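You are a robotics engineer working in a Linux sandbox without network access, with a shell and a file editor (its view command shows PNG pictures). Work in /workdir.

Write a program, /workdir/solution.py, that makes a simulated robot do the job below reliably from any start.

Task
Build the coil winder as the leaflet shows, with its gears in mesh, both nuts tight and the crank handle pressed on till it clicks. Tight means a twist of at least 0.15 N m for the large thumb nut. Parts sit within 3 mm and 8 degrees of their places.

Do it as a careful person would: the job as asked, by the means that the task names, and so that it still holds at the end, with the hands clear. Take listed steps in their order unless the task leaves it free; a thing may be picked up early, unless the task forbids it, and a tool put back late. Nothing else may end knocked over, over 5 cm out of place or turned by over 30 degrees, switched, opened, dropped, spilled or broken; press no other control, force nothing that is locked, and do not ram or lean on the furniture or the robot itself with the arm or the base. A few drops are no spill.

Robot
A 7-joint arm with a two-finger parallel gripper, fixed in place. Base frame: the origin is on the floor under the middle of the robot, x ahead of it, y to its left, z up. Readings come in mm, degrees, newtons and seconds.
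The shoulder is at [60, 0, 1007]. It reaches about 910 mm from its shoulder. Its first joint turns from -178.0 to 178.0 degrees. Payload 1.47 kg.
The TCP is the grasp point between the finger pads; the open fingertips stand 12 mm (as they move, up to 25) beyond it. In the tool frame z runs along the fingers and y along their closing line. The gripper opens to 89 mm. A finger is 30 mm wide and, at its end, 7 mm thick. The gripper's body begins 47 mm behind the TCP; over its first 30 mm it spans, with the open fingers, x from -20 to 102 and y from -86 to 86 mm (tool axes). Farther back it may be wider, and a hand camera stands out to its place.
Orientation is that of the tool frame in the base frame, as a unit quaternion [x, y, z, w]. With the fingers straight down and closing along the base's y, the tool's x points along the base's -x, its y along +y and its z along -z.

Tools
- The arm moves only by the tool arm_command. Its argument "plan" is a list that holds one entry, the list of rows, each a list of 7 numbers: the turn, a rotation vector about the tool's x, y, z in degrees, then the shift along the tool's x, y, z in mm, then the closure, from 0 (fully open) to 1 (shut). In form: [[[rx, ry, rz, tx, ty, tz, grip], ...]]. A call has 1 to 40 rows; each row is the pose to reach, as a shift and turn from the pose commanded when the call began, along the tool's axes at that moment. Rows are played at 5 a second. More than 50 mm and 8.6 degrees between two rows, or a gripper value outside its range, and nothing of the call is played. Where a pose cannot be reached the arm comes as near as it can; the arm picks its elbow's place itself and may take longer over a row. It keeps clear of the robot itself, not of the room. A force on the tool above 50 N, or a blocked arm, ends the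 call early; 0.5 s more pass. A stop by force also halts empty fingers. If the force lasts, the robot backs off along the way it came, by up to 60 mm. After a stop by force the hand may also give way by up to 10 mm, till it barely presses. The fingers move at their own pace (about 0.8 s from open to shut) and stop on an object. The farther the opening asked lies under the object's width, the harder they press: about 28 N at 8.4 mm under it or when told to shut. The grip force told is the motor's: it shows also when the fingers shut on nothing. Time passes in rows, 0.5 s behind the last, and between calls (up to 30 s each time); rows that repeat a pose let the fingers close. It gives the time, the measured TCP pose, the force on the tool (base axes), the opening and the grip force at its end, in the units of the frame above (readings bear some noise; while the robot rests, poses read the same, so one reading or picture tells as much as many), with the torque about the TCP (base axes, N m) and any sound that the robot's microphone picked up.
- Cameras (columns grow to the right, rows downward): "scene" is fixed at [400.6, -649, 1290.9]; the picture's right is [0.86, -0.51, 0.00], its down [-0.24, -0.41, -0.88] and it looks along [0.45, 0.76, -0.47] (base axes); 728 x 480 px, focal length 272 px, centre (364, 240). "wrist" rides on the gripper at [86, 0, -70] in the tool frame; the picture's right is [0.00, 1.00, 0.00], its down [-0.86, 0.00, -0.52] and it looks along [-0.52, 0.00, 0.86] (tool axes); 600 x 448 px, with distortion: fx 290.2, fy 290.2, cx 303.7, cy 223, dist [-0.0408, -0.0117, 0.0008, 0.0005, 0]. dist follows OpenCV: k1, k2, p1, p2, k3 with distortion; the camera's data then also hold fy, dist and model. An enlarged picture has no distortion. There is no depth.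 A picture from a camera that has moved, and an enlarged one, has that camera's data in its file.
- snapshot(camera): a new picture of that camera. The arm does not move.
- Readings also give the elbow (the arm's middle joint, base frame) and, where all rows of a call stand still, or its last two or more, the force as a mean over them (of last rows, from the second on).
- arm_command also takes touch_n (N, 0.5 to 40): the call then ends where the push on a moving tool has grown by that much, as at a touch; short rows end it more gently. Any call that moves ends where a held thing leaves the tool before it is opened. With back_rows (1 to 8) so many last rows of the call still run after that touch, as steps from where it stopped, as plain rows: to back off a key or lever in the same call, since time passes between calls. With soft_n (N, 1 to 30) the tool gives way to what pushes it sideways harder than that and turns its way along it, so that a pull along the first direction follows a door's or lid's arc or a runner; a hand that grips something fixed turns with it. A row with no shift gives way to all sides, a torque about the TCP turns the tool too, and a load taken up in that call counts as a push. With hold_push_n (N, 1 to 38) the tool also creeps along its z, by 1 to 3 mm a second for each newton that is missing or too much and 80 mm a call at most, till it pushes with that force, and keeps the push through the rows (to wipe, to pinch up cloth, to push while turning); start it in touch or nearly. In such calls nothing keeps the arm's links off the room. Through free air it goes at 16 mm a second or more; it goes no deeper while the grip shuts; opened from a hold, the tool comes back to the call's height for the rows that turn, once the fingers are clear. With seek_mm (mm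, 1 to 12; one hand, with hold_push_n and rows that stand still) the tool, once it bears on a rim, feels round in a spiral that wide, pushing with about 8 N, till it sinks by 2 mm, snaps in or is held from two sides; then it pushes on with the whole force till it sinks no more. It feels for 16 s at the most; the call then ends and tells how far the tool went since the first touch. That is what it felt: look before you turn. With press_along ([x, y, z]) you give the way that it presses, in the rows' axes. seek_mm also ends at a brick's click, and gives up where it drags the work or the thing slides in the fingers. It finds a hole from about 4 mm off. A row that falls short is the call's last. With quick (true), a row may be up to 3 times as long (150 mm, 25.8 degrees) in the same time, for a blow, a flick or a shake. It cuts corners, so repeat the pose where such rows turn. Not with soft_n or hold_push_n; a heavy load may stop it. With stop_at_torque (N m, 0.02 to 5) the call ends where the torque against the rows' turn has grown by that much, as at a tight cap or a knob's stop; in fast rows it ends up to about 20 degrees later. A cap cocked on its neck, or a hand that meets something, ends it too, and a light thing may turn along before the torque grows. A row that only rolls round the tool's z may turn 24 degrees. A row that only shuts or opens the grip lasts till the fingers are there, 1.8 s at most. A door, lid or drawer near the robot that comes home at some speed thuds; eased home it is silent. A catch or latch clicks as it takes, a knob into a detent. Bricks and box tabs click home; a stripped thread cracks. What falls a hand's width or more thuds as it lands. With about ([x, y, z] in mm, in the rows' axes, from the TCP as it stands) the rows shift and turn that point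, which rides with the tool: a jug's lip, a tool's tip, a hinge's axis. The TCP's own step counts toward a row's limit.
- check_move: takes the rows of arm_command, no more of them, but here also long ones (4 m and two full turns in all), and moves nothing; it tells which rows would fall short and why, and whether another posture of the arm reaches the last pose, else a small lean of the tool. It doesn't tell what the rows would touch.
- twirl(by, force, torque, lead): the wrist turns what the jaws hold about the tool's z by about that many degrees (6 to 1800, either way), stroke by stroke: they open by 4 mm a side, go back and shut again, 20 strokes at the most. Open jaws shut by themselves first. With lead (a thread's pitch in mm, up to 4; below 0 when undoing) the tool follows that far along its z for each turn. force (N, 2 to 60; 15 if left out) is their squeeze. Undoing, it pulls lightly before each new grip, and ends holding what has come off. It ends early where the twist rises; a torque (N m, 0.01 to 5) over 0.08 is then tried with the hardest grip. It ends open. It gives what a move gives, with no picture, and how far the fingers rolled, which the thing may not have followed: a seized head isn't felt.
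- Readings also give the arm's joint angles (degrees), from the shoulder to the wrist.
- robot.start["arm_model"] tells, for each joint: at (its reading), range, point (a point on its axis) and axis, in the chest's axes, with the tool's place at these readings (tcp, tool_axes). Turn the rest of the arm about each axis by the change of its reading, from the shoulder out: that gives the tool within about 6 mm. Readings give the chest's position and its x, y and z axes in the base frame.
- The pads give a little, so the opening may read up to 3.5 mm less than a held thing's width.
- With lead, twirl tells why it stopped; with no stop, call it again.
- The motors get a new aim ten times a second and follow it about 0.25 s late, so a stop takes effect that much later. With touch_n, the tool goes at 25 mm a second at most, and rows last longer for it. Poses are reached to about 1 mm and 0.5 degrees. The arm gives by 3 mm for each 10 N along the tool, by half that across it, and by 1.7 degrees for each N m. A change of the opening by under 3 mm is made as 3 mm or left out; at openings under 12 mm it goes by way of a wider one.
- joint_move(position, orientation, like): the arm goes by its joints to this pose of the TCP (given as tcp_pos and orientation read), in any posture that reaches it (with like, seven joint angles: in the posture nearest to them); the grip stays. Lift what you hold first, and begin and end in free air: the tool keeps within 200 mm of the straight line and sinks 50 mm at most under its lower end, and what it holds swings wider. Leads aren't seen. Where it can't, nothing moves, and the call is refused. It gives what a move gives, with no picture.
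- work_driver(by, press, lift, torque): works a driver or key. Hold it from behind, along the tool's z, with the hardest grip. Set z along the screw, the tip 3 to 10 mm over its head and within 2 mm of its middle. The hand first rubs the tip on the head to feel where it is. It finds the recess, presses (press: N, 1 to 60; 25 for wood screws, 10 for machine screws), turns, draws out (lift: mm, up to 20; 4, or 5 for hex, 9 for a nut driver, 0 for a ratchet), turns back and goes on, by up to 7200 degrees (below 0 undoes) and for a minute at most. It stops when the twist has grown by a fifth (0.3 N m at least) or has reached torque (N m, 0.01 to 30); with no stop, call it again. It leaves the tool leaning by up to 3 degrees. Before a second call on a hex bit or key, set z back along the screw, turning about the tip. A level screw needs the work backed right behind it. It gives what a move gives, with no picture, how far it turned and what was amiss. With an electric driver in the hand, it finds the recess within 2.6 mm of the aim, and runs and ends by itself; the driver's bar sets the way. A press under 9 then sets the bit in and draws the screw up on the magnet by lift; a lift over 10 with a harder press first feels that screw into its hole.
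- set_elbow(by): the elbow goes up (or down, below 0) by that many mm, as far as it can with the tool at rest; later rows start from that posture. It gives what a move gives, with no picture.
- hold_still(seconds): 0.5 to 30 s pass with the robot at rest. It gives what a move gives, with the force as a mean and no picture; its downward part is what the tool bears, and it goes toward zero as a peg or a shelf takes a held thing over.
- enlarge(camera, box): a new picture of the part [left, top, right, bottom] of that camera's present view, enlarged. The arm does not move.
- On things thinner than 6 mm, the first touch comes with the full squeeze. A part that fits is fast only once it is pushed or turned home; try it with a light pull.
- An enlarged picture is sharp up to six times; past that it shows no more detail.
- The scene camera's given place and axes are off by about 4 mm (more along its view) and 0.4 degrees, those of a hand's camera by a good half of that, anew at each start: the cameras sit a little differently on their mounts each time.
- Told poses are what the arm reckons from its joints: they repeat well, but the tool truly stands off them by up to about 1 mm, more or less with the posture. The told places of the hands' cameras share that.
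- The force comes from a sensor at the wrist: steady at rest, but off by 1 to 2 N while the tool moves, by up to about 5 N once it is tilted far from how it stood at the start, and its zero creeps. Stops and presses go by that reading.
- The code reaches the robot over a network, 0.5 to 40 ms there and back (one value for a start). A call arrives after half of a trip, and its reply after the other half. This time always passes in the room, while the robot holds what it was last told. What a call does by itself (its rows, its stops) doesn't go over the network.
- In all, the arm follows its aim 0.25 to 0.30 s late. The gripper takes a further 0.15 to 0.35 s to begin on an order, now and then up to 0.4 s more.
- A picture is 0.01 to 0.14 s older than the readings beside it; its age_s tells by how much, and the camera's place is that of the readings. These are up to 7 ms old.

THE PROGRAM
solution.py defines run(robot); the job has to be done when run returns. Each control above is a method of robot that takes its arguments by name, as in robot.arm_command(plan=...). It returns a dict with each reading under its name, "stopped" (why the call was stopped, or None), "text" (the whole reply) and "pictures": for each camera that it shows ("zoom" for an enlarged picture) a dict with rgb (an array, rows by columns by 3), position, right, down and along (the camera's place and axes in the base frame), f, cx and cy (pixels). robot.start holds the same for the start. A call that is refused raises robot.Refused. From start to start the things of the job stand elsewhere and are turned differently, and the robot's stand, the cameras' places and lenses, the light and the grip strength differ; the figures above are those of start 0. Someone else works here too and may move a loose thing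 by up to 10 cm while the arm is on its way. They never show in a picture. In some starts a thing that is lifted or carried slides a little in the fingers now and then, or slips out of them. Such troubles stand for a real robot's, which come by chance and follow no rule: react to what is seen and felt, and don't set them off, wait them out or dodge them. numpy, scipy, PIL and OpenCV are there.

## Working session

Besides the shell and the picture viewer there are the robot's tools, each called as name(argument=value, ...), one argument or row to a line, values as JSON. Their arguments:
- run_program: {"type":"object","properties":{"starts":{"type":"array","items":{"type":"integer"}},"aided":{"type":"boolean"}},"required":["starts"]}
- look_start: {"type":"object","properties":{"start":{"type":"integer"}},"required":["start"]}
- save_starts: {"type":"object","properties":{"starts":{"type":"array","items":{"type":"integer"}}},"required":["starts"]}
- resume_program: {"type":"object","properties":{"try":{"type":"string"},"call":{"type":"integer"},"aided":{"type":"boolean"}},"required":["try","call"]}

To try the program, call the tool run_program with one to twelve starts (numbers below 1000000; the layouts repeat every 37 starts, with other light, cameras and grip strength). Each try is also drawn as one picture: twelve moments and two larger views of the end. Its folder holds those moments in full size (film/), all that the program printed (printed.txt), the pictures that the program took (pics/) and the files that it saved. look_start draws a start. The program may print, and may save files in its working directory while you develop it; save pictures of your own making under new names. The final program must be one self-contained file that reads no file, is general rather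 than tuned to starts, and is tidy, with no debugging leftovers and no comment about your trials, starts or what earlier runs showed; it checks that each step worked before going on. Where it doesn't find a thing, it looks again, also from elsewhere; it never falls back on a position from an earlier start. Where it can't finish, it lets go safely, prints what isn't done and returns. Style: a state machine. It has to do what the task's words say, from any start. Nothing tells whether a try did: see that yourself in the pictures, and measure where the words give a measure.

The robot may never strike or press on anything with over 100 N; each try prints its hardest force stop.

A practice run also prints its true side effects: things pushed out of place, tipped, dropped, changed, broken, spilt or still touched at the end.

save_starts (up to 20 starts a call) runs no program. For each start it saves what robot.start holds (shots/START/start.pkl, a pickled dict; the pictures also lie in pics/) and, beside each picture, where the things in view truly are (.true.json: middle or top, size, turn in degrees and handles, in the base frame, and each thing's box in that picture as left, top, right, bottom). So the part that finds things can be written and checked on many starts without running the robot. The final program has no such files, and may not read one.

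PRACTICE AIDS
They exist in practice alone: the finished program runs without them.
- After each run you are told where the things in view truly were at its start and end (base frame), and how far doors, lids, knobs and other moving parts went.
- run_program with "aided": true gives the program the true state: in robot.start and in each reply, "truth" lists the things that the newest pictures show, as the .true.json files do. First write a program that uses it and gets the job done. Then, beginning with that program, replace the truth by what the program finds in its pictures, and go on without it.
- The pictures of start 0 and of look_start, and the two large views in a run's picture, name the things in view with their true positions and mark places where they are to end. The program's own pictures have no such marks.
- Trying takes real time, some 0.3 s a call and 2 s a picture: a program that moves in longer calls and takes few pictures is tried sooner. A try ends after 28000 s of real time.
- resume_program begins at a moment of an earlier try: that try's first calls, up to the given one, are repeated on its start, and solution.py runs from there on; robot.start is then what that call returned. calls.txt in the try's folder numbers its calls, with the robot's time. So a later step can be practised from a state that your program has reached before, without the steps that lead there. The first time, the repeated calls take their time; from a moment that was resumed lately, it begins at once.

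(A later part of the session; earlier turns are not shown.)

```bash
cd /workdir; cat src/60_job.py
```

```text
# ---------------------------------------------------------------- the job

SURVEY = ((470, -10, 15), (470, 35, 15), (470, 80, 15), (660, 88, 20), (660, 58, 20), (660, 25, 20), (660, -10, 20))
MOST_SETBACKS, MOST_PICKS, MOST_SURVEYS = 9, 8, 3  # for each step
RECOGNISED = 0.56  # the quality of fit from which a loose thing is taken to be the part
SEATED = 1.4  # how far over its seat a part may seem to be when it bears on it


def survey_pose(radius, azimuth, lean):
    return hand_at(SHOULDER + radius * direction(azimuth) + 38 * UP, 0, lean)


class Job:
    """A state machine: each state is a method that returns the next one, or None at the end."""

    def __init__(self, robot):
        self.robot, self.arm, self.room = robot, Arm(robot), Room()
        self.base_lost = False
        self.begin(STEPS[0])

    def begin(self, step):
        self.step = step
        self.part = None  # the pose in which the step's part was found
        self.grasp = None
        self.held = None  # the part's pose in the tool frame
        self.seat = None  # the pose that the part is to have
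        self.hold = None  # the tool's pose on the part
        self.looks = 0  # how often the part is still to be looked for at its place, if it is missed
        self.tight = False
        self.rejected = []  # where patches proved not to be the part
        self.setbacks = self.picks = self.surveys = self.attempts = self.presses = 0

    def advance(self, state):
        try:
            return state()
        except (Setback, self.robot.Refused) as trouble:
            print(f'setback: {trouble}'[:90])
            say(f'SETBACK {trouble}')
            self.setbacks += 1
            if state in (self.give_up, self.retire):
                return self.retire if state == self.give_up else None
            return self.recover if self.setbacks <= MOST_SETBACKS else self.give_up

    # ------------------------------------------------------------ moving

    @property
    def kind(self):
        return self.step.kind

    def outline(self):
        """Points of the hand and of what it holds, in the tool frame."""
        points = hand_points(round(self.arm.opening))[0]
        return points if self.held is None else np.r_[points, apply(self.held, self.kind.hull)]

    def stand_high(self):
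        """Takes the arm up, and into its usual posture."""
        arm, room = self.arm, self.room
        high = shifted(arm.tool, (1090 - arm.tool[2, 3]) * UP)
        arm.move(room.cleared(high, self.outline(), 0) if room.wall else high)
        arm.jump(shifted(survey_pose(*SURVEY[0]), 45 * UP), (-10, 0, 0, 110, 0, 55, 0))

    def go(self, goal):
        """Travels over the things on the bench to goal."""
        if self.arm.flipped:
            self.stand_high()
        self.arm.follow(*self.room.route(self.arm.aim, goal, self.outline()))
        self.arm.lift_elbow()

    def handiest(self, poses, costs):
        """The one of these poses at which the held part is best put down."""
        costs = costs + self.room.cost(poses @ inverse(self.held), self.grasp.opening)
        if not np.isfinite(costs.min()):
            self.attempts += 3
            raise Setback(f'there is no way to put down the {self.kind.name} as it is held')
        return poses[costs.argmin()]

    def any_rests(self):
        """Poses in which the held part, as it is, may be put on the bench, and their costs."""
        part = self.arm.tool @ self.held
        spots = [] if self.kind is PLATE else free_spots(self.room, self.kind, self.kind.middle(part))
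        if not spots:
            return np.array([self.part]), np.zeros(1)
        return (np.concatenate([rests_at(self.kind, spot, part[:3, :3]) for spot, _ in spots]),
                np.repeat([cost for _, cost in spots], len(YAWS)))

    def put_down(self, rests):
        """Lowers the held part until it rests on the bench, lets go and rises."""
        arm, rest = self.arm, self.handiest(*rests)
        self.go(shifted(rest @ inverse(self.held), HOVER * UP))
        self.measure_held()
        tool = rest @ inverse(self.held)
        if not arm.feel(shifted(tool, 7 * UP), 6, 5.0):
            arm.feel(shifted(tool, -7 * UP), 2, 0.8)
        if arm.tool[2, 3] > tool[2, 3] + 2.5:
            arm.feel(shifted(tool, -7 * UP), 5, 0.8)
        arm.open_to(self.grasp.opening)
        self.held = None
        arm.rise(HOVER)

    def viewpoint(self, foot):
        """A tool pose at which the open hand would be about the part standing at foot, turned unlike it is now."""
        kind, room = self.kind, self.room
        tools = np.concatenate([around(foot, YAWS) @ standing_hold(kind, lean, kind.floor) for lean in (0, 15, 30, 45)])
        twist, lean = hand_angles(tools)
        costs = room.cost(tools, round(self.arm.opening)) + (lean / 20) ** 2
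        costs += 2 * (np.abs(wrap(twist - hand_angles(self.arm.tool)[0])) < 40)
        return room.cleared(tools[costs.argmin()], self.outline(), room.ceiling())

    def lookout(self, seat):
        """A tool pose near seat from which the held part does not hide its place."""
        room, step, tool = self.room, self.step, seat @ inverse(self.held)
        probes = apply(seat, list(itertools.product((-12, 0, 12), (-12, 0, 12), (0, step.tip - step.seat))))
        raised = shifted(tool, (room.ceiling() - seat[2, 3]) * UP)
        eye, back, options = MOUNT[:3, 3], inverse(self.held), [(99.0, raised)]
        for reach, angle in itertools.product((25, 40, 55, 70), range(0, 360, 30)):
            T = shifted(raised, reach * direction(angle))
            if stretch(T) < LONGEST + 4 and room.wall_clearance(apply(T, self.outline())).min() > 10:
                local = apply(inverse(T), probes)
                hidden = finger_shape(round(self.arm.opening)).hides(local, eye, 1.0)
                hidden |= step.kind.shape.hides(apply(back, local), apply(back, eye), 1.0)
                local = apply(inverse(MOUNT), local)
                hidden |= (np.abs(local[:, :2] / local[:, 2:]) > (0.95, 0.7)).any(1)
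                options.append((10 * hidden.mean() + apart(apply(T, eye), seat[:3, 3]) / 80 + reach / 100, T))
        return min(options, key=lambda option: option[0])[1]

    # ------------------------------------------------------------ looking

    def load(self):
        return [] if self.held is None else [(self.kind.shape, self.arm.tool @ self.held)]

    def screens(self):
        """The step's part as it may hide the base: in the hand, or let go at its place."""
        return self.load() or ([(self.kind.shape, self.seat)] if self.looks > 0 else [])

    def glance(self):
        """Looks at the bench, and renews the patches that are in good view; returns the view and its patches."""
        room, view = self.room, self.arm.view()
        others = room.things() + self.load()
        seen = find_blobs(view, room.wall, others)

        def in_view(blob):
            rim = blob.centre + np.array([(blob.length / 2 + 8) * direction(a) for a in range(0, 360, 45)])
            near = apart(blob.centre, view.eye) < 1.3 * (view.eye[2] - BENCH_Z)
            alone = all(b.colour in (blob.colour, 'black') or b.distance(blob.centre) > 12 for b in seen)
            return near and alone and view.inside(view.project(rim)).all() and view.unhidden(rim, others).all()

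        room.blobs = merge_blobs(seen + [blob for blob in room.blobs if not in_view(blob)])
        return view, seen

    def candidates(self, blobs):
        """Those of the patches that may be the step's part, the likeliest first."""
        kind = self.kind

        def unlikeness(blob):
            astray = apart(blob.centre, self.room.base[:3, 3]) / 400 + 2 * (self.room.wall.gap(blob.centre) < 25)
            return 2 * abs(math.log(blob.area / kind.area)) + astray

        def possible(blob):
            near = apart(blob.centre, self.room.base[:3, 3]) < 600 and apart(blob.centre, SHOULDER) < 900
            new = all(apart(blob.centre, place) > 15 for place in self.rejected)
            return near and new and blob.colour == kind.colour and 0.2 < blob.area / kind.area < 2.5

        return sorted(filter(possible, blobs), key=unlikeness)

    def measure_loose(self, view, blob):
        """Measures the step's part on the bench, about where the patch blob is."""
        kind, others, place = self.kind, self.room.things(), blob.centre
        if kind is PLATE:
            return fit_plate(view, blob, others)
        close = self.arm.zoom(place + kind.height / 2 * UP, kind.spots[0][1] + 8)
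        fits = [fit_standing([close], kind, upright(place), others, 10, 1.0)]
        if kind.plain:
            fits += [fit_fallen(close, kind, place, tilt, others) for tilt in kind.tilts
                     if fits[0].quality < 0.8 or tilt == 180]
        return max(fits, key=lambda fit: fit.quality - 0.08 * max(abs(kind.lowest(fit.T) - place[2]), 1))

    def measure_all_round(self, place):
        """Measures the step's part near place by its outline from three sides."""
        arm, room, kind = self.arm, self.room, self.kind
        views, blobs = [], []
        for twist in (-120, 0, 120):
            self.go(room.cleared(hand_at(place + 110 * UP, twist, 0), self.outline(), room.ceiling()))
            views.append(arm.zoom(place + kind.height / 2 * UP, kind.spots[0][1] + 25))
            seen = self.candidates(find_blobs(views[-1], room.wall, room.things()))
            if not seen:
                return Fit(upright(place))
            blobs.append(min(seen, key=lambda blob: apart(blob.centre, place)))
        fit = fit_outlines(views, blobs, kind)
        say('outlines', fit.quality, kind.middle(fit.T), heading(fit.T[:3, 2]), tilt_of(fit.T), kind.lowest(fit.T))
        if tilt_of(fit.T) < 20:
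            return fit_turned(views, kind, fit.T, (2, 2, 2, 4, 4, 4), room.things())
        return fit

    def edges_known(self):
        """Whether the part can be measured by its edges: how a fallen one is turned about its axis is not known."""
        return not self.kind.period or tilt_of(self.part) < 20

    def measure_held(self):
        if self.edges_known():
            views = self.arm.zooms(self.kind, self.arm.tool @ self.held)
            fit = fit_held(views, self.kind, views[0].tool @ self.held)
            if fit.quality < self.kind.good:
                self.attempts += 1
                raise Setback(f'the {self.kind.name} is not seen between the fingers')
            self.held = inverse(views[0].tool) @ fit.T

    def seen_on_base(self, fit, name):
        if fit.quality < 0.4:
            self.base_lost = True
            raise Setback(f'the {name} is not seen where it was')
        return fit.T

    def track_base(self):
        """Measures the base anew, since it stands loose."""
        room = self.room
        room.base = self.seen_on_base(fit_assembly(self.arm.view(), room.assembly(), room.base, self.screens(), 8, 3), 'base')

    def measure_pins(self):
        """Measures the pins or studs that the held part is to go on."""
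        room, step = self.room, self.step
        places = (-STUD, 0, STUD) if step.kind is PLATE else (step.x,)
        views = [self.arm.zoom(apply(room.base, (x, 0, (step.seat + step.tip) / 2)), 28) for x in places]
        others = room.things()[1:] + self.load()
        T = search(views, BASE, [room.base], others, 0.5, *slides(3, 0.5))
        fit = refine(views, BASE, T, (1, 1, 0.2, 0.01, 0.01, 0.3 if step.kind is PLATE else 0.05), others, FINE)
        T = self.seen_on_base(fit, f'place of the {step.kind.name}')
        room.base = upright(T[:3, 3], yaw_of(T))

    def measure_mate(self):
        """Measures how the part's mate is turned and, if that carries it, where it is."""
        room, mate = self.room, self.step.mate
        kind, known, carries = mate.kind, room.fitted[mate], mate.x == self.step.x
        radius = 20 if carries and kind is not WHEEL else 34
        view = self.arm.zoom(apply(room.base @ known, (0, 0, kind.height - 6)), radius)
        fit = fit_standing([view], kind, room.base @ known, room.things(mate) + self.load(), 2, 0.2)
        T = self.seen_on_base(fit, kind.name)
        if carries:
            room.base = shifted(room.base, (T[:3, 3] - apply(room.base, known[:3, 3])) * (1, 1, 0))
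        room.fitted[mate] = upright(known[:3, 3], yaw_of(inverse(room.base) @ T))

    def over_seat(self):
        """How far the held part is above its seat."""
        return (self.arm.tool @ self.held)[2, 3] - self.seat[2, 3]

    # ------------------------------------------------------------ states: finding and fetching

    def survey(self):
        """Looks over the whole bench from high up, from other places each time."""
        arm, room = self.arm, self.room
        arm.grip = 0.0
        self.stand_high()
        views = []
        for radius, azimuth, lean in SURVEY:
            arm.move(survey_pose(radius - 25 * self.surveys, azimuth + (0, 12, -12)[self.surveys % 3], lean))
            views.append(arm.view())
        self.rejected, self.surveys = [] if self.surveys else self.rejected, self.surveys + 1
        room.wall = room.wall or find_wall(views)
        room.blobs = merge_blobs([blob for view in views for blob in find_blobs(view, room.wall, room.things())])
        return self.find_base if room.base is None else self.locate

    def find_base(self):
        """Measures the base, and with it how the camera sits on the hand."""
        arm, room = self.arm, self.room
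        for guess in base_guesses(room.blobs):
            middle = apply(guess, (0, 0, 20))
            tool = room.cleared(hand_at(middle + 90 * UP, 0, 0), np.array([135 * direction(a) for a in YAWS]), 0)
            over = max(0.0, stretch(tool) - LONGEST + 15)
            position = tool[:3, 3] - over * direction(heading(middle - SHOULDER))
            views = []
            for twist in (-110, 0, 110):
                self.go(hand_at(position, twist, 0))
                views.append(arm.zoom(middle, 65))
            correction, fit = calibrate(views, guess)
            if fit.quality > 0.6:
                arm.correction, room.base = correction, upright(fit.T[:3, 3], yaw_of(fit.T))
                return self.next_step
        return self.survey if self.surveys < MOST_SURVEYS else self.give_up

    def refind_base(self):
        """Looks for the base from high up, after it has been moved."""
        arm, room = self.arm, self.room
        middle = room.base[:3, 3]
        tool = hand_at(middle + 220 * UP - (80 + 10 * self.setbacks) * direction(heading(middle - SHOULDER)), 0, 20)
        self.go(room.cleared(tool, self.outline(), 0))
        room.base = self.seen_on_base(fit_assembly(arm.view(), room.assembly(), room.base, self.screens(), 120, 40), 'base')
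        self.base_lost = False
        return self.recover

    def next_step(self):
        left = [step for step in STEPS if step not in self.room.fitted]
        if not left:
            print('the coil winder is built')
            return self.retire
        self.begin(left[0])
        return self.locate

    def locate(self):
        """Goes over the likeliest patch and measures the part there."""
        arm, room, kind = self.arm, self.room, self.kind
        blobs = self.candidates(room.loose())
        if not blobs:
            return self.survey if self.surveys < MOST_SURVEYS else self.give_up
        expected = blobs[0]
        arm.grip = 1 - (kind.width + PLAY) / FULL_OPENING
        grasp = direct_grasp(room, self.step, upright(expected.centre + 12 * UP * (kind is PLATE)))
        self.go(shifted(grasp.tool, HOVER * UP) if grasp.cost < 12 else self.viewpoint(expected.centre + HOVER * UP))
        view, seen = self.glance()
        near = [blob for blob in seen if blob.colour == kind.colour and blob.distance(expected.centre) < 20]
        fit = Fit(None)
        for blob in [b for b in self.candidates(near) if b.doubt < 2][:1] + [expected]:
            if fit.quality < RECOGNISED:
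                fit = self.measure_loose(view, blob)
        if fit.quality < RECOGNISED and self.candidates(near) and kind.colour in HUES and kind is not PLATE:
            fit = self.measure_all_round(expected.centre)
        if fit.quality < RECOGNISED:
            self.rejected.append(expected.centre)
            return self.locate
        self.part = fit.T
        return self.pick

    def pick(self):
        """Takes the part and lifts it."""
        arm, room, kind = self.arm, self.room, self.kind
        self.picks, self.attempts, self.presses = self.picks + 1, 0, 0
        if self.picks > MOST_PICKS:
            return self.give_up
        grasp = self.grasp = choose_grasp(room, self.step, self.part)
        if grasp.tool is None:
            self.rejected.append(self.part[:3, 3])
            raise Setback(f'there is no way to take the {kind.name}')
        say('grasp', round(grasp.cost, 1), hand_angles(grasp.tool), grasp.rests is not None, tilt_of(self.part))
        arm.grip = 1 - grasp.opening / FULL_OPENING
        self.go(shifted(grasp.tool, HOVER * UP))
        if arm.feel(grasp.tool, 6, 5.0):
            room.snags.append(grasp.tool)
            raise Setback(f'the fingers met something on their way to the {kind.name}')
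        arm.settle(grasp.tool)
        held = inverse(arm.tool) @ self.part
        if self.edges_known():
            views = arm.zooms(kind, self.part)
            slant = 2 if tilt_of(self.part) > 1 else 0.01
            fit = refine(views, kind.shape, self.part, (1, 1, 1, slant, slant, 2 if kind.period else slant), (), FINE)
            if fit.quality < 0.7 * kind.good:
                raise Setback(f'the {kind.name} is no longer there')
            held = inverse(views[0].tool) @ fit.T
        arm.shut()
        if not -4.5 < arm.opening - grasp.width < 2:
            raise Setback(f'the fingers did not close on the {kind.name}')
        self.held = shifted(held, (0, -kind.middle(held)[1], 0))
        room.blobs = [b for b in room.blobs if b.colour != kind.colour or b.distance(kind.middle(self.part)) > 3]
        self.rejected += [blob.centre for blob in self.candidates(room.loose())]
        arm.rise(HOVER)
        self.measure_held()
        return self.aim if grasp.rests is None else self.set_down

    def set_down(self):
        """Puts the part on a free spot, to take it anew."""
        self.put_down(self.grasp.rests)
        self.glance()
        return self.locate

    # ------------------------------------------------------------ states: fitting

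    def aim(self):
        """Brings the part to just over its place."""
        arm, room, step = self.arm, self.room, self.step
        seat = self.handiest(*room.seats(step))
        if step.kind is NUT:
            tools, cost = stroke(room, seat[:3, 3], inverse(self.held))
            seat = tools[0] @ self.held if np.isfinite(cost) else seat
        self.seat, self.hold, self.looks = seat, inverse(self.held), 1
        self.go(self.lookout(seat))
        self.measure_held()
        self.track_base()
        if not step.mate or step.mate.x != step.x:
            self.measure_pins()
        if step.mate:
            self.measure_mate()
        self.seat = room.seat_like(step, seat)
        tool = self.seat @ inverse(self.held)
        arm.move(shifted(tool, (arm.aim[2, 3] - tool[2, 3]) * UP), shifted(tool, (step.tip - step.seat + 7) * UP))
        self.measure_held()
        self.hold = inverse(self.held)
        arm.settle(shifted(self.seat @ self.hold, (step.tip - step.seat + 2) * UP))
        return self.insert

    def insert(self):
        """Lowers the part onto its seat; a nut as far as its thread, the handle as far as it goes lightly."""
        arm = self.arm
        slack = {NUT: 6.2, HANDLE: 5.0}.get(self.kind, SEATED)
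        arm.clicked = False
        self.attempts += 1
        for tries, newtons in enumerate((4.5, 11, 11, 14)):
            if tries > 1:
                arm.seek(10, 2)
            arm.feel(shifted(arm.aim, -(self.over_seat() + 1 + newtons / 3) * UP), newtons, 1.5 if tries == 0 else 1.0)
            say('left', self.over_seat())
            if self.over_seat() > slack:
                self.measure_held()
            if self.over_seat() < slack:
                return self.screw if self.kind is NUT else self.release
        raise Setback(f'the {self.kind.name} stops {self.over_seat():.1f} mm over its seat')

    def screw(self):
        """Runs the nut down its stud, stroke by stroke, until it is tight."""
        arm, turned, height = self.arm, 0.0, 1.0
        tools = stroke(self.room, self.seat[:3, 3], self.hold)[0]
        if len(tools) < 5:
            raise Setback('there is no room to turn the nut')

        def reached():
            return int(np.argmax([np.trace(T[:3, :3].T @ arm.tool[:3, :3]) for T in tools]))

        if self.held is None:
            self.go(shifted(tools[0], 45 * UP))
            arm.feel(shifted(tools[0], height * UP), 6, 3.0)
            arm.shut()
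        else:
            height = self.over_seat() - 0.5
        while turned < 9 * 360:
            first = reached()
            sinking = np.linspace(height, height - 7.5 * (len(tools) - first) / 360 - 0.4, len(tools) - first)
            arm.play([shifted(T, z * UP) for T, z in zip(tools[first:], sinking)], stop_at_torque=0.12)
            turned += max(7.5 * (reached() - first), 60)
            arm.open_to(release_opening(NUT))
            self.held, height = None, 1.0
            arm.play([shifted(T, height * UP) for T in [*tools[reached()::-3], tools[0], tools[0]]], quick=True)
            if self.tighten(7.5 * (len(tools) - 1)):
                return self.release
        raise Setback('the nut does not come tight')

    def tighten(self, sweep):
        """Grips the nut and turns it in small steps while it resists; returns whether it bore the twist wanted."""
        arm, zero, twists = self.arm, self.arm.twist, []
        arm.shut()
        if arm.opening < NUT.width - 5:
            raise Setback('the nut is not between the fingers')
        while len(twists) < 3 or max(twists[-3:]) > 0.05 and len(twists) < min(sweep, 100) // 3:
            arm.play([spun(arm.aim, -3.0, self.seat[:3, 3])])
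            twists.append(arm.twist - zero)
            if twists[-1] > 0.235:
                break
        say('twists', np.array(twists))
        self.tight = max(twists) > 0.18
        return self.tight

    def release(self):
        self.arm.open_to(release_opening(self.kind))
        self.held, self.looks = None, 3
        self.arm.rise(45)
        return self.check

    def inspect(self):
        """Takes the camera to the part's place."""
        self.go(self.viewpoint(self.seat[:3, 3] + 45 * UP))
        return self.check

    def check(self):
        """Looks whether the part is at its place, and how high."""
        arm, room, step, kind = self.arm, self.room, self.step, self.kind
        room.fitted.pop(step, None)
        self.track_base()
        seat = room.seat_like(step, self.seat)
        axle = apply(room.base, (step.x, 0, 0))
        seats = [spun(seat, turned, axle) for turned in ((0, -6, 6, -12, 12, -18, 18) if kind is HANDLE else (0,))]
        fit = fit_on_pin(arm.zooms(kind, seat), kind, seats, step.tip - step.seat, room.things())
        over = fit.T[2, 3] - seat[2, 3]
        say('over', over)
        if fit.quality < kind.good:
            self.looks -= 1
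            raise Setback(f'the {kind.name} is not seen at its place')
        seat = self.seat = shifted(fit.T, -over * UP) if kind is HANDLE else seat
        if kind is NUT and not self.tight and over < 5.5:
            return self.screw
        if over > (5.5 if kind is HANDLE else 2.6) or self.presses > 1 and not arm.clicked:
            self.part = upright(fit.T[:3, 3], yaw_of(fit.T))
            return self.pick
        room.fitted[step] = upright(apply(inverse(room.base), seat[:3, 3]), yaw_of(inverse(room.base) @ fit.T))
        return self.press if kind is HANDLE and not arm.clicked else self.next_step

    def press(self):
        """Presses on the handle with the shut fingertips, harder and harder until it clicks."""
        arm, tool = self.arm, pressing_pose(self.room, apply(self.seat, (0, 0, HANDLE.height)))
        arm.grip, self.presses = 1.0, self.presses + 1
        self.go(shifted(tool, 22 * UP))
        zero, pushed = arm.force[2], np.zeros(3)
        if not arm.feel(shifted(tool, -9 * UP), 4, 1.5):
            raise Setback('the handle is not felt on its pin')
        while not arm.clicked and arm.force[2] - zero < 47 and pushed[2] > -70:
            step = np.r_[tool[:2, 3] - arm.tool[:2, 3], -3.5]
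            if arm.play([shifted(arm.aim, step * k / 4) for k in (1, 2, 3, 4, 4)]):
                break
            pushed += step
            say('press', arm.force, arm.tool[:3, 3] - tool[:3, 3])
        arm.move(shifted(arm.aim, -pushed), shifted(arm.aim, 35 * UP - pushed), mm=15.0)
        if not arm.clicked:
            raise Setback('the handle does not click')
        arm.open_to(release_opening(HANDLE))
        return self.check

    # ------------------------------------------------------------ states: when things go wrong, and the end

    def recover(self):
        """Backs off after a setback, and decides how to go on."""
        arm, room = self.arm, self.room
        if self.held is not None and arm.opening < self.grasp.width - 6:
            self.held = None
        if self.held is None:
            arm.open_to(max(arm.opening, self.grasp.width + SNUG_PLAY if self.grasp else 0))
        arm.rise(max(0.0, room.ceiling() - apply(arm.tool, self.outline())[:, 2].min()))
        if room.base is None:
            return self.survey
        if self.base_lost:
            return self.refind_base
        if self.held is not None:
            if self.attempts >= 3:
                self.grasp.rests, self.looks = self.any_rests(), 0
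            return self.aim if self.grasp.rests is None else self.set_down
        self.robot.hold_still(seconds=2)
        self.glance()
        return self.inspect if self.looks > 0 else self.locate

    def give_up(self):
        """Says what is left undone, and puts down what is held."""
        print('not done:', '; '.join(step.name for step in STEPS[STEPS.index(self.step):]))
        if self.held is not None:
            self.put_down(self.any_rests())
        return self.retire

    def retire(self):
        """Takes the hand well clear of the work."""
        arm = self.arm
        arm.open_to(arm.opening + 6)
        self.held = None
        arm.rise(30)
        goal = survey_pose(470, heading(arm.tool[:3, 3] - SHOULDER), 0)
        if self.room.wall:
            self.go(goal)


def run(robot):
    job = Job(robot)
    state = job.survey
    while state:
        state = job.advance(state)
```

```bash
cd /workdir; cat src/37_fitting.py src/30_vision.py
```

```text
# ---------------------------------------------------------------- fitting the kit's shapes


def edge_scores(view, shape, T, steps, others, blur):
    """How well the shape's edges lie on those of the view, for T nudged by each of steps."""
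    points, tangents = view.edges(shape, T, others)
    if len(points) < 12:
        return np.zeros(len(steps))
    every = max(1, len(points) // 150)
    arms, tangents = points[::every] @ T[:3, :3].T, tangents[::every] @ T[:3, :3].T
    turns = Rotation.from_rotvec(steps[:, 3:]).as_matrix().transpose(0, 2, 1)
    pixels, normals = view.normals(arms @ turns + (T[:3, 3] + steps[:, :3])[:, None], tangents @ turns)
    span = max(1.0, round(2 * blur * view.pixels_per_mm(T[:3, 3])) / 2)
    before, after = (view.sample(pixels + s * span * normals, 0.6 * span) for s in (-1, 1))
    return (np.sqrt(np.minimum(contrast(before, after), 70.0) / 70.0) * view.inside(pixels)).mean(1)


def likeliest(views, shape, starts, others, blur, *sweeps):
    """Yields distinct poses on a grid about any of starts, the best first.

    A sweep is a step (6 numbers) and its multiples to try.
    """
    steps, favour = np.zeros((1, 6)), np.ones(1)
    for step, multiples in sweeps:
        steps = (steps[:, None] + np.outer(multiples, step)[None]).reshape(-1, 6)
        favour = np.outer(favour, 1 - 0.02 * np.abs(multiples) / multiples.max()).ravel()
    batches = np.array_split(steps, 1 + len(steps) // 2000)
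    scores = favour * [np.concatenate([sum(edge_scores(view, shape, T, batch, others, blur) for view in views)
                                       for batch in batches]) for T in starts]
    while True:
        start, step = np.unravel_index(scores.argmax(), scores.shape)
        yield nudged(starts[start], steps[step])
        scores[:, np.linalg.norm(steps[:, :3] - steps[step, :3], axis=1) < 2.5] = 0


def search(*arguments):
    return next(likeliest(*arguments))


def slide(axis, reach, step):
    return np.r_[axis, 0, 0, 0], np.arange(-round(reach / step), round(reach / step) + 1) * step


def swing(axis, reach, step):
    return np.r_[0, 0, 0, np.radians(axis)], np.arange(-round(reach / step), round(reach / step) + 1) * step


def slides(reach, step):
    return slide((1, 0, 0), reach, step), slide((0, 1, 0), reach, step)


def fit_turned(views, kind, T, sigma, others):
    """Measures a part that is nearly at T but for a turn about its axis."""
    if kind.rough is kind.shape:
        return refine(views, kind.shape, T, sigma, others, FINE)
    starts = [T @ upright((0, 0, 0), yaw) for yaw in range(0, kind.period, 30)]
    sweeps = (*slides(1.2, 0.6), swing(T[:3, 2], 15, 1.5))
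    if kind is WHEEL:
        starts = [search(views, crank_pin_shape(), starts, others, 0.6, *sweeps)]
        starts[0][:3, 3] = T[:3, 3]
    groups = [[start] for start in starts] if kind.period == 60 else [starts]
    fits = [refine(views, kind.shape, search(views, kind.shape, group, others, 0.5, *sweeps), sigma, others, FINE[1:])
            for group in groups]
    return max(fits, key=lambda fit: fit.quality)


def fit_base(view, T):
    T = search([view], BASE, [T], (), 1.0, *slides(12, 1.0), swing(UP, 10, 1.25))
    return refine([view], BASE, T, (3, 3, 3, 0.3, 0.3, 3))


def fit_standing(views, kind, T, others, reach, doubt):
    """Measures an upright part within reach of T, however it is turned; doubt is that in its height."""
    T = search(views, kind.rough, [T], others, 0.7, *slides(reach, min(reach / 4, 0.8)))
    return fit_turned(views, kind, T, (2, 2, doubt, 0.01, 0.01, 4 if kind.period else 0.01), others)


def fit_on_pin(views, kind, seats, depth, others):
    """Measures a part that is on one of the seats, most likely the first, or stuck up to depth above it."""
    raised = [shifted(seat, depth / 2 * UP) for seat in seats]
    sweeps = *slides(1.5, 0.75), slide(UP, depth / 2 + 1, 0.8)
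    starts = seats[:1] + [search(views, shape, raised, others, 0.7, *sweeps) for shape in {kind.shape, kind.rough}]
    fits = [fit_turned(views, kind, T, (1, 1, 1.5, 0.01, 0.01, 4 if kind.period else 0.01), others) for T in starts]
    return max(fits, key=lambda fit: fit.quality)


def fit_plate(view, blob, others):
    """Measures the plate, on its rest, on the bench or aslant between the two."""
    starts = [upright(blob.centre + z * UP, blob.angle) @ pose(turn('y', slant))
              for z, slant in ((12, 0), (0, 0), (8, 4.5), (8, -4.5))]
    sweeps = *slides(20, 1.5), swing(UP, 6, 1.0)
    fits = [refine([view], PLATE.shape, search([view], PLATE.shape, [T], others, 1.5, *sweeps), (3, 3, 3, 1, 1, 5),
                   others) for T in starts]
    return max(fits, key=lambda fit: fit.quality)


def fit_fallen(view, kind, place, tilt, others):
    """Measures by its edges a plain part that rests at this tilt near place."""
    starts = [kind.resting(place, toppled(yaw, tilt)) for yaw in (range(0, 360, 12) if tilt < 180 else [0])]
    starts = list(itertools.islice(likeliest([view], kind.rough, starts, others, 0.8, *slides(10, 1.0)), 3))
    if tilt < 180 and not kind.two_ended:
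        starts += [kind.reversed(T) for T in starts]
    sigma = (3, 3, 0.7, 3, 3, 8) if tilt < 180 else (3, 3, 1, 0.01, 0.01, 0.01)
    fits = [refine([view], kind.rough, T, sigma, others, (2.0, 1.5, 1.0, 0.6, 0.4, 0.3, 0.3)) for T in starts]
    return max(fits, key=lambda fit: fit.quality)


def fit_outlines(views, blobs, kind):
    """Measures a part, however it lies, by its patches in views from several sides."""
    bearings = np.array([direction(angle)[:2] for angle in range(0, 360, 15)]).T
    extents = [(view.project(blob.outline) @ bearings).max(0) + 0.5 for view, blob in zip(views, blobs)]
    place = np.mean([blob.centre for blob in blobs], axis=0)

    def unpack(x):
        return kind.resting(place + x[:3], toppled(*x[3:]))

    def misses(x, tilt):
        hull = apply(unpack(x), kind.hull)
        errors = [((view.project(hull) @ bearings).max(0) - extent) / view.pixels_per_mm(place)
                  for view, extent in zip(views, extents)]
        return np.concatenate(errors + [[x[2], (x[4] - tilt) / 4]])

    best = min((least_squares(misses, [0, 0, 0, yaw, tilt], args=(tilt,), loss='cauchy', max_nfev=25)
                for tilt in (0, *kind.tilts) for yaw in range(0, 360, 60)), key=lambda result: result.cost)
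    return Fit(unpack(best.x), float(np.mean(np.abs(best.fun) < 1.0)))


def fit_held(views, kind, T):
    """Measures a part that was last known at T between the fingers, where it may have slid or turned."""
    spin = 5 if kind.period else 0.01
    fit = refine(views, kind.shape, T, (0.7, 0.7, 0.7, 2, 2, spin), (), FINE)
    if fit.quality > kind.good + 0.2:
        return fit
    across, sigma, middle = views[0].tool[:3, 1], (3, 3, 3, 5, 5, spin), apply(T, (0, 0, kind.height / 2))
    sweeps = slide(np.cross(UP, across), 12, 0.7), slide(UP, 12, 0.7)
    fits = [fit]
    for angle in (0, -7, 7, -14, 14):
        start = swung(T, across, angle, middle)
        fits.append(refine(views, kind.shape, search(views, kind.shape, [start], (), 0.7, *sweeps), sigma))
    if kind.rough is not kind.shape:
        fits.append(fit_turned(views, kind, search(views, kind.rough, [T], (), 0.7, *sweeps), sigma, ()))
    best = max(fits, key=lambda f: f.quality)
    return best if best.quality > fit.quality + 0.08 else fit


def fit_assembly(view, shape, T, others, reach, turn_reach):
    """Measures the base with all that is on it, within reach (mm) and turn_reach (degrees) of T."""
    def refined(start, doubt):
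        return refine([view], shape, start, (2, 2, 0.01, 0.01, 0.01, doubt), others, (2.0, 1.5, 1.2, 1.2))

    unmoved = refined(T, 0.2)
    if reach > 20:
        T = search([view], shape, [T], others, 3.5, *slides(reach, 4.0), swing(UP, turn_reach, 2.5))
        reach, turn_reach = 5, 3
    moved = refined(search([view], shape, [T], others, 1.0, *slides(reach, 1.0), swing(UP, turn_reach, 0.5)), 1.0)
    return moved if moved.quality > unmoved.quality + 0.05 else unmoved


def calibrate(views, T):
    """The camera's true seat on the hand, and the base's pose, from views of the base at several yaws."""
    sigma = np.r_[2.5, 2.5, 2.5, np.radians([0.3] * 3), 20, 20, 0.2, np.radians([0.05, 0.05, 10])]

    def unpack(x):
        correction = nudged(np.eye(4), x[:6] * sigma[:6])
        for view in views:
            view.camera = view.told @ correction
        return correction, nudged(T, x[6:] * sigma[6:])

    def residuals(x):
        base = unpack(x)[1]
        errors = [x]
        for view, points, found, normals, strength, span in matches:
            error = ((found - view.project(apply(base, points))) * normals).sum(1) / (0.6 * span)
            errors.append(np.sqrt(edge_weight(strength) / (1 + error ** 2)) * error)
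        return np.concatenate(errors)

    fits = [fit_base(view, T) for view in views]
    matches = [match for fit in fits for match in fit.matches]
    correction, base = unpack(least_squares(residuals, np.zeros(12)).x)
    return correction, refine(views, BASE, base, (1, 1, 0.2, 0.05, 0.05, 1), (), (0.5, 0.3))
# ---------------------------------------------------------------- measuring in pictures

MOUNT = pose(turn('y', -31.12) @ turn('z', 90), (85.7, 0.0, -70.8))  # the wrist camera in the tool frame
FINE = (1.5, 1.0, 0.6, 0.4, 0.3, 0.3)  # how far edges are sought, round by round, for a pose that is nearly known


def told_pose(picture):
    axes = Rotation.from_matrix(np.c_[picture['right'], picture['down'], picture['along']])
    return pose(axes.as_matrix(), picture['position'])


class View:
    """One picture of the wrist camera without distortion, and where it was taken."""

    def __init__(self, picture, correction, opening):
        self.f, self.cx, self.cy = picture['f'], picture['cx'] - 0.5, picture['cy'] - 0.5
        self.rgb = picture['rgb']
        if picture.get('dist') is not None:
            matrix = np.array([[self.f, 0, self.cx], [0, picture['fy'], self.cy], [0, 0, 1]])
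            self.rgb = cv2.undistort(self.rgb, matrix, np.array(picture['dist'], float))
        self.height, self.width = self.rgb.shape[:2]
        self.told = told_pose(picture)
        self.tool = self.told @ inverse(MOUNT)
        self.camera = self.told @ correction
        self.opening = opening
        self._smooth = {}

    @property
    def eye(self):
        return self.camera[:3, 3]

    def smooth(self, sigma):
        if sigma not in self._smooth:
            self._smooth[sigma] = cv2.GaussianBlur(self.rgb.astype(np.float32), (0, 0), sigma)
        return self._smooth[sigma]

    def project(self, points):
        local = apply(inverse(self.camera), points)
        return local[..., :2] / np.maximum(local[..., 2:], 1e-3) * self.f + (self.cx, self.cy)

    def inside(self, pixels, border=3):
        return ((pixels >= border) & (pixels < (self.width - 1 - border, self.height - 1 - border))).all(-1)

    def on_level(self, pixels, z):
        """Where the rays through these pixels meet the height z."""
        pixels = np.asarray(pixels, float)
        rays = np.concatenate([(pixels - (self.cx, self.cy)) / self.f, np.ones(pixels.shape[:-1] + (1,))], -1)
        rays = rays @ self.camera[:3, :3].T
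        return self.eye + rays * ((z - self.eye[2]) / np.minimum(rays[..., 2:], -1e-3))

    def pixels_per_mm(self, point):
        return self.f / max(apply(inverse(self.camera), point)[2], 1.0)

    def sample(self, pixels, sigma):
        """Colours at pixels, an array of shape (a, b, 2)."""
        return cv2.remap(self.smooth(sigma), pixels.astype(np.float32), None, cv2.INTER_LINEAR,
                         borderMode=cv2.BORDER_REPLICATE)

    def unhidden(self, points, others):
        """Which points are hidden neither by the fingers nor by others, a list of (shape, pose)."""
        free = np.ones(len(points), bool)
        for shape, T in [(finger_shape(self.opening), self.tool)] + list(others):
            back = inverse(T)
            free &= ~shape.hides(apply(back, points), apply(back, self.eye), 0.7)
        return free

    def edges(self, shape, T, others):
        """The shape's visible edge points and tangents, in its own frame."""
        eye = apply(inverse(T), self.eye)
        points, tangents = shape.edges(eye)
        world = apply(T, points)
        seen = self.inside(self.project(world)) & ~shape.hides(points, eye, -0.12)
        seen &= self.unhidden(world, others)
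        return points[seen], tangents[seen]

    def normals(self, world, tangents):
        """Pixels of edge points, and the directions across the edges there."""
        pixels = self.project(world)
        along = self.project(world + 0.05 * tangents) - pixels
        along /= np.linalg.norm(along, axis=-1, keepdims=True) + 1e-12
        return pixels, np.stack([-along[..., 1], along[..., 0]], -1)


def contrast(before, after):
    """Size of a colour step, counted for more in the dark."""
    level = (before + after).mean(-1) / 2
    return np.linalg.norm(after - before, axis=-1) / np.sqrt((level + 25) / 150)


def find_edges(view, pixels, normals, reach):
    """For each point the offset along its normal to the most likely edge, and that edge's contrast."""
    step = max(0.5, reach / 14)
    offsets = np.arange(-round(reach / step) - 2, round(reach / step) + 3) * step
    line = pixels[:, None] + offsets[None, :, None] * normals[:, None]
    sideways = np.c_[normals[:, 1], -normals[:, 0]][:, None] * 1.2
    sigma = 0.7 if step < 0.9 else 1.3
    colours = sum(view.sample(line + k * sideways, sigma) for k in (-1, 0, 1)) / 3
    slope = np.linalg.norm(colours[:, 2:] - colours[:, :-2], axis=-1)
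    strength = contrast(colours[:, :-2], colours[:, 2:]) / (2 * min(step, 1.0))
    peak = (slope[:, 1:-1] >= slope[:, :-2]) & (slope[:, 1:-1] > slope[:, 2:])
    merit = peak * np.minimum(strength[:, 1:-1], 22.0) * np.exp(-(offsets[2:-2] / reach) ** 2)
    rows, best = np.arange(len(pixels)), merit.argmax(1)
    a, b, c = (slope[rows, best + k] for k in range(3))
    fine = np.clip((a - c) / (2 * np.minimum(a - 2 * b + c, -1e-6)), -0.5, 0.5)
    return offsets[best + 2] + fine * step, strength[rows, best + 1] * peak[rows, best]


def edge_weight(strength):
    return np.clip((strength - 3.0) / 12.0, 0.0, 1.0)


class Fit:
    """A shape's pose as measured; quality is the share of its visible edges found in place."""

    def __init__(self, T, quality=0.0, matches=()):
        self.T, self.quality, self.matches = T, quality, matches


def refine(views, shape, T, sigma, others=(), reaches=(2.5, 1.5, 0.9, 0.5, 0.3, 0.3)):
    """Pulls the shape's edges onto those of the views.

    sigma is how far the pose may be from T (mm along x, y, z, then degrees about them);
    reaches is how far edges are sought in each round (mm).
    """
    prior, stiffness = T, 1 / np.r_[sigma[:3], np.radians(sigma[3:])] ** 2
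    for reach in reaches:
        matches = []
        for view in views:
            points, tangents = view.edges(shape, T, others)
            if len(points) >= 8:
                pixels, normals = view.normals(apply(T, points), tangents @ T[:3, :3].T)
                span = max(2.0, reach * view.pixels_per_mm(T[:3, 3]))
                offset, strength = find_edges(view, pixels, normals, span)
                matches.append((view, points, pixels + offset[:, None] * normals, normals, strength, span))
        if not matches:
            return Fit(prior)
        for _ in range(4):
            normal_matrix, pull = np.diag(stiffness), stiffness * difference(prior, T)
            for view, points, found, normals, strength, span in matches:
                world = apply(T, points)
                local = apply(inverse(view.camera), world)
                error = ((found - view.project(world)) * normals).sum(1)
                slope = np.c_[normals, -(normals * local[:, :2]).sum(1) / local[:, 2]]
                slope = (slope * view.f / local[:, 2:]) @ view.camera[:3, :3].T
                jacobian = np.c_[slope, np.cross(world - T[:3, 3], slope)]
                scale = 0.3 * span
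                weight = edge_weight(strength) / (1 + (error / scale) ** 2) ** 2 / (scale ** 2 + 1.0)
                normal_matrix += jacobian.T @ (jacobian * weight[:, None])
                pull += jacobian.T @ (weight * error)
            T = nudged(T, np.linalg.solve(normal_matrix, pull))
    hits, shares = [], []
    for view, points, found, normals, strength, span in matches:
        pixels = view.project(apply(T, points))
        hits.append((np.abs(((found - pixels) * normals).sum(1)) < 0.5 * span) & (strength > 5.0))
        crowding = np.maximum(1 - cdist(pixels, pixels) / (1.5 * view.pixels_per_mm(T[:3, 3])), 0).sum(1)
        shares.append(1 / crowding)
    return Fit(T, float(np.average(np.concatenate(hits), weights=np.concatenate(shares))), matches)
```

```bash
cd /workdir; cat dev/log.sh; dev/log.sh 030_start76 | sed -n 1,200p | cut -c1-170 | awk 'NR>28 && NR<75'; ls runs/030_start76 | head -80 | tr '\n' ' '
```

```text
#!/bin/bash
# log.sh RUN [from-pattern]: compact log
f=/workdir/runs/$1/log.txt
sed -n "/${2:-.}/,\$p" $f | grep -v '^  #.*{} rows.*\] $\|quick\|TEXT gripper_force: [0-9.]*$' | sed 's/stopped in row/SIR/; s/the commanded pos.*//; s/ M=\[[^]]*\]//; s/ n=[0-9]*//; s/  */ /g' | cut -c1-${W:-170}
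== call 42 t=81.0 check the orange gear on its pin
 fit013 refined q=0.91 d=[ 0.09 0.07 0. 0. -0. 0.07] at=[568.31 217.58 730.05] yaw=-95.7 tilt=0.0
 fit014 refined q=0.91 d=[ 0.09 0.07 0. 0. -0. 0.09] at=[568.31 217.58 730.05] yaw=-95.7 tilt=0.0
 fit015 fit_turned q=0.96 d=[-0.03 0.31 0.42 0. -0. 0.07] at=[572.13 256.12 743.48] yaw=84.3 tilt=0.0
 fit016 fit_turned q=0.96 d=[-0.03 0.3 0.81 0. -0. 0.07] at=[572.13 256.12 743.46] yaw=84.3 tilt=0.0
 fit017 fit_turned q=0.96 d=[-0.03 0.3 0.81 0. -0. 0.07] at=[572.13 256.12 743.46] yaw=84.3 tilt=0.0
over 0.4088531921457843
== call 44 t=81.0 next_step the orange gear on its pin
== call 44 t=81.0 locate the riser on the yellow pin
 fit018 fit_turned q=0.98 d=[-0.34 0.08 -0.32 0. 0. -0. ] at=[365.52 396.54 729.68] yaw=0.0 tilt=0.0
== call 47 t=85.5 pick the riser on the yellow pin
grasp 0.3 (np.float64(-12.386908470869201), np.float64(7.062250076880254e-31)) False 0.0002497313455394569
 #49 {'touch_n': 6} rows=14 t=90.5 p=[365.8, 397.2, 756.8] F=[-0.1, 0.0, 0.4] w=29.6 q=[39, 26, 14, 121, -11, 34, 20] 
 fit019 pick q=0.99 d=[-0.48 -0.17 -0.19 -0. 0. 0. ] at=[365.04 396.37 729.49] yaw=0.0 tilt=0.0
 fit020 fit_held q=0.89 d=[-0.13 0.07 -0.07 -0.05 0.07 0. ] at=[365.1 396.78 795. ] yaw=0.0 tilt=0.1
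== call 53 t=94.1 aim the riser on the yellow pin
 fit021 fit_held q=0.91 d=[ 0.01 0.01 -2.02 -0.05 -0.11 -0. ] at=[529.86 118.8 799.33] yaw=14.1 tilt=0.3
 fit022 refined q=0.98 d=[ 0.27 -0.05 0. -0. -0. -0.07] at=[568.58 217.53 730.05] yaw=-95.8 tilt=0.0
 fit023 refined q=0.98 d=[ 0.28 -0.05 0. -0. -0. -0.58] at=[568.58 217.53 730.05] yaw=-95.8 tilt=0.0
 fit024 measure_pins q=0.95 d=[-0.06 0.01 -0.02 0. -0. -0.01] at=[568.52 217.54 730.03] yaw=-95.8 tilt=0.0
 fit025 fit_held q=0.90 d=[-0.05 -0.07 -0.06 -0.07 0.08 -0. ] at=[564.4 179.08 781.84] yaw=14.0 tilt=0.3
== call 61 t=102.0 insert the riser on the yellow pin
 #62 {'touch_n': 4.5} rows=25 t=103.6 p=[565.3, 180.5, 803.2] F=[-0.3, -0.2, 0.2] w=15.6 q=[13, 25, 7, 112, -4, 42, -31] SIR 5: the force on the tool changed by as much a
 TEXT [None] gripper_force: 28.2
left 30.98961658740768
 fit026 fit_held q=0.92 d=[-0. 0. 0.02 -0.05 0.1 -0. ] at=[564.52 179.22 773.96] yaw=14.0 tilt=0.3
 #64 {'touch_n': 11} rows=36 t=105.5 p=[565.1, 180.5, 803.1] F=[-0.5, -0.3, 0.8] w=15.6 q=[13, 25, 7, 112, -4, 42, -31] SIR 7: the force on the tool changed by as much as
 TEXT [None] gripper_force: 27.4
left 30.912376802400672
 fit027 fit_held q=0.92 d=[-0.01 -0.01 0.01 -0.06 0.04 0. ] at=[564.29 179.21 773.78] yaw=14.1 tilt=0.4
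 #66 {'hold_push_n': 10, 'seek_mm': 2} rows=2 t=109.5 p=[564.6, 179.9, 772.2] F=[-0.3, -0.1, 1.1] w=15.6 q=[13, 29, 7, 113, -5, 38, -31] SIR 2: it sank and bears again, o
 TEXT [None] mean force: [-1.37, -0.5, 4.52] | gripper_force: 28.3 | the tool went since the first touch: [-0.5, -0.4, -30.9]
 #67 {'touch_n': 11} rows=5 t=111.3 p=[564.8, 180.0, 772.2] F=[-0.1, -0.1, 1.0] w=15.6 q=[13, 29, 7, 113, -5, 38, -31] SIR 5: the force on the tool changed by as much as 
 TEXT [None] gripper_force: 27.4
left 0.018130190140595914
== call 67 t=111.3 release the riser on the yellow pin
== call 69 t=114.2 check the riser on the yellow pin
 fit028 refined q=0.77 d=[-0.4 0.14 -0. 0. -0. -0.11] at=[568.12 217.68 730.03] yaw=-95.9 tilt=0.0
 fit029 refined q=0.75 d=[ 0.58 0.14 -0. 0. -0. 0.33] at=[568.1 217.68 730.03] yaw=-96.0 tilt=0.0
 fit030 fit_turned q=1.00 d=[-0.06 0.03 -0.09 -0. 0. -0. ] at=[564.09 179.49 742.94] yaw=14.1 tilt=0.0
 fit031 fit_turned q=1.00 d=[-0.06 0.02 0.29 -0. 0. -0. ] at=[564.08 179.48 742.92] yaw=14.1 tilt=0.0
over -0.09174105702436464
== call 71 t=114.2 next_step the riser on the yellow pin
== call 71 t=114.2 locate the teal gear on the middle pin
 fit032 fit_turned q=1.00 d=[-0.25 -0.4 -0.62 0. -0. -0.56] at=[601.39 542.14 729.38] yaw=146.4 tilt=0.0
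== call 74 t=118.9 pick the teal gear on the middle pin
calls.txt film film.png fit001_fit_base.jpg fit002_fit_base.jpg fit003_fit_base.jpg fit004_calibrate.jpg fit005_fit_turned.jpg fit006_pick.jpg fit007_fit_held.jpg fit008_fit_held.jpg fit009_refined.jpg fit010_refined.jpg fit011_measure_pins.jpg fit012_fit_held.jpg fit013_refined.jpg fit014_refined.jpg fit015_fit_turned.jpg fit016_fit_turned.jpg fit017_fit_turned.jpg fit018_fit_turned.jpg fit019_pick.jpg fit020_fit_held.jpg fit021_fit_held.jpg fit022_refined.jpg fit023_refined.jpg fit024_measure_pins.jpg fit025_fit_held.jpg fit026_fit_held.jpg fit027_fit_held.jpg fit028_refined.jpg fit029_refined.jpg fit030_fit_turned.jpg fit031_fit_turned.jpg fit032_fit_turned.jpg fit033_pick.jpg fit034_fit_held.jpg fit035_refined.jpg fit036_refined.jpg fit037_fit_turned.jpg fit038_fit_turned.jpg fit039_fit_turned.jpg fit040_fit_turned.jpg fit041_pick.jpg fit042_fit_held.jpg fit043_fit_held.jpg fit044_fit_held.jpg fit045_fit_held.jpg fit046_fit_held.jpg fit047_fit_held.jpg fit048_fit_held.jpg fit049_fit_turned.jpg fit050_fit_held.jpg fit051_fit_held.jpg fit052_fit_held.jpg fit053_fit_held.jpg fit054_fit_held.jpg fit055_fit_held.jpg fit056_fit_turned.jpg fit057_fit_held.jpg fit058_fit_held.jpg fit059_fit_held.jpg fit060_fit_held.jpg fit061_fit_held.jpg fit062_fit_held.jpg fit063_fit_turned.jpg fit064_fit_held.jpg fit065_fit_held.jpg fit066_fit_held.jpg fit067_fit_held.jpg fit068_fit_held.jpg fit069_fit_held.jpg fit070_fit_turned.jpg fit071_fit_held.jpg fit072_fit_held.jpg fit073_fit_held.jpg fit074_fit_held.jpg fit075_fit_held.jpg fit076_fit_held.jpg fit077_fit_turned.jpg 
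```

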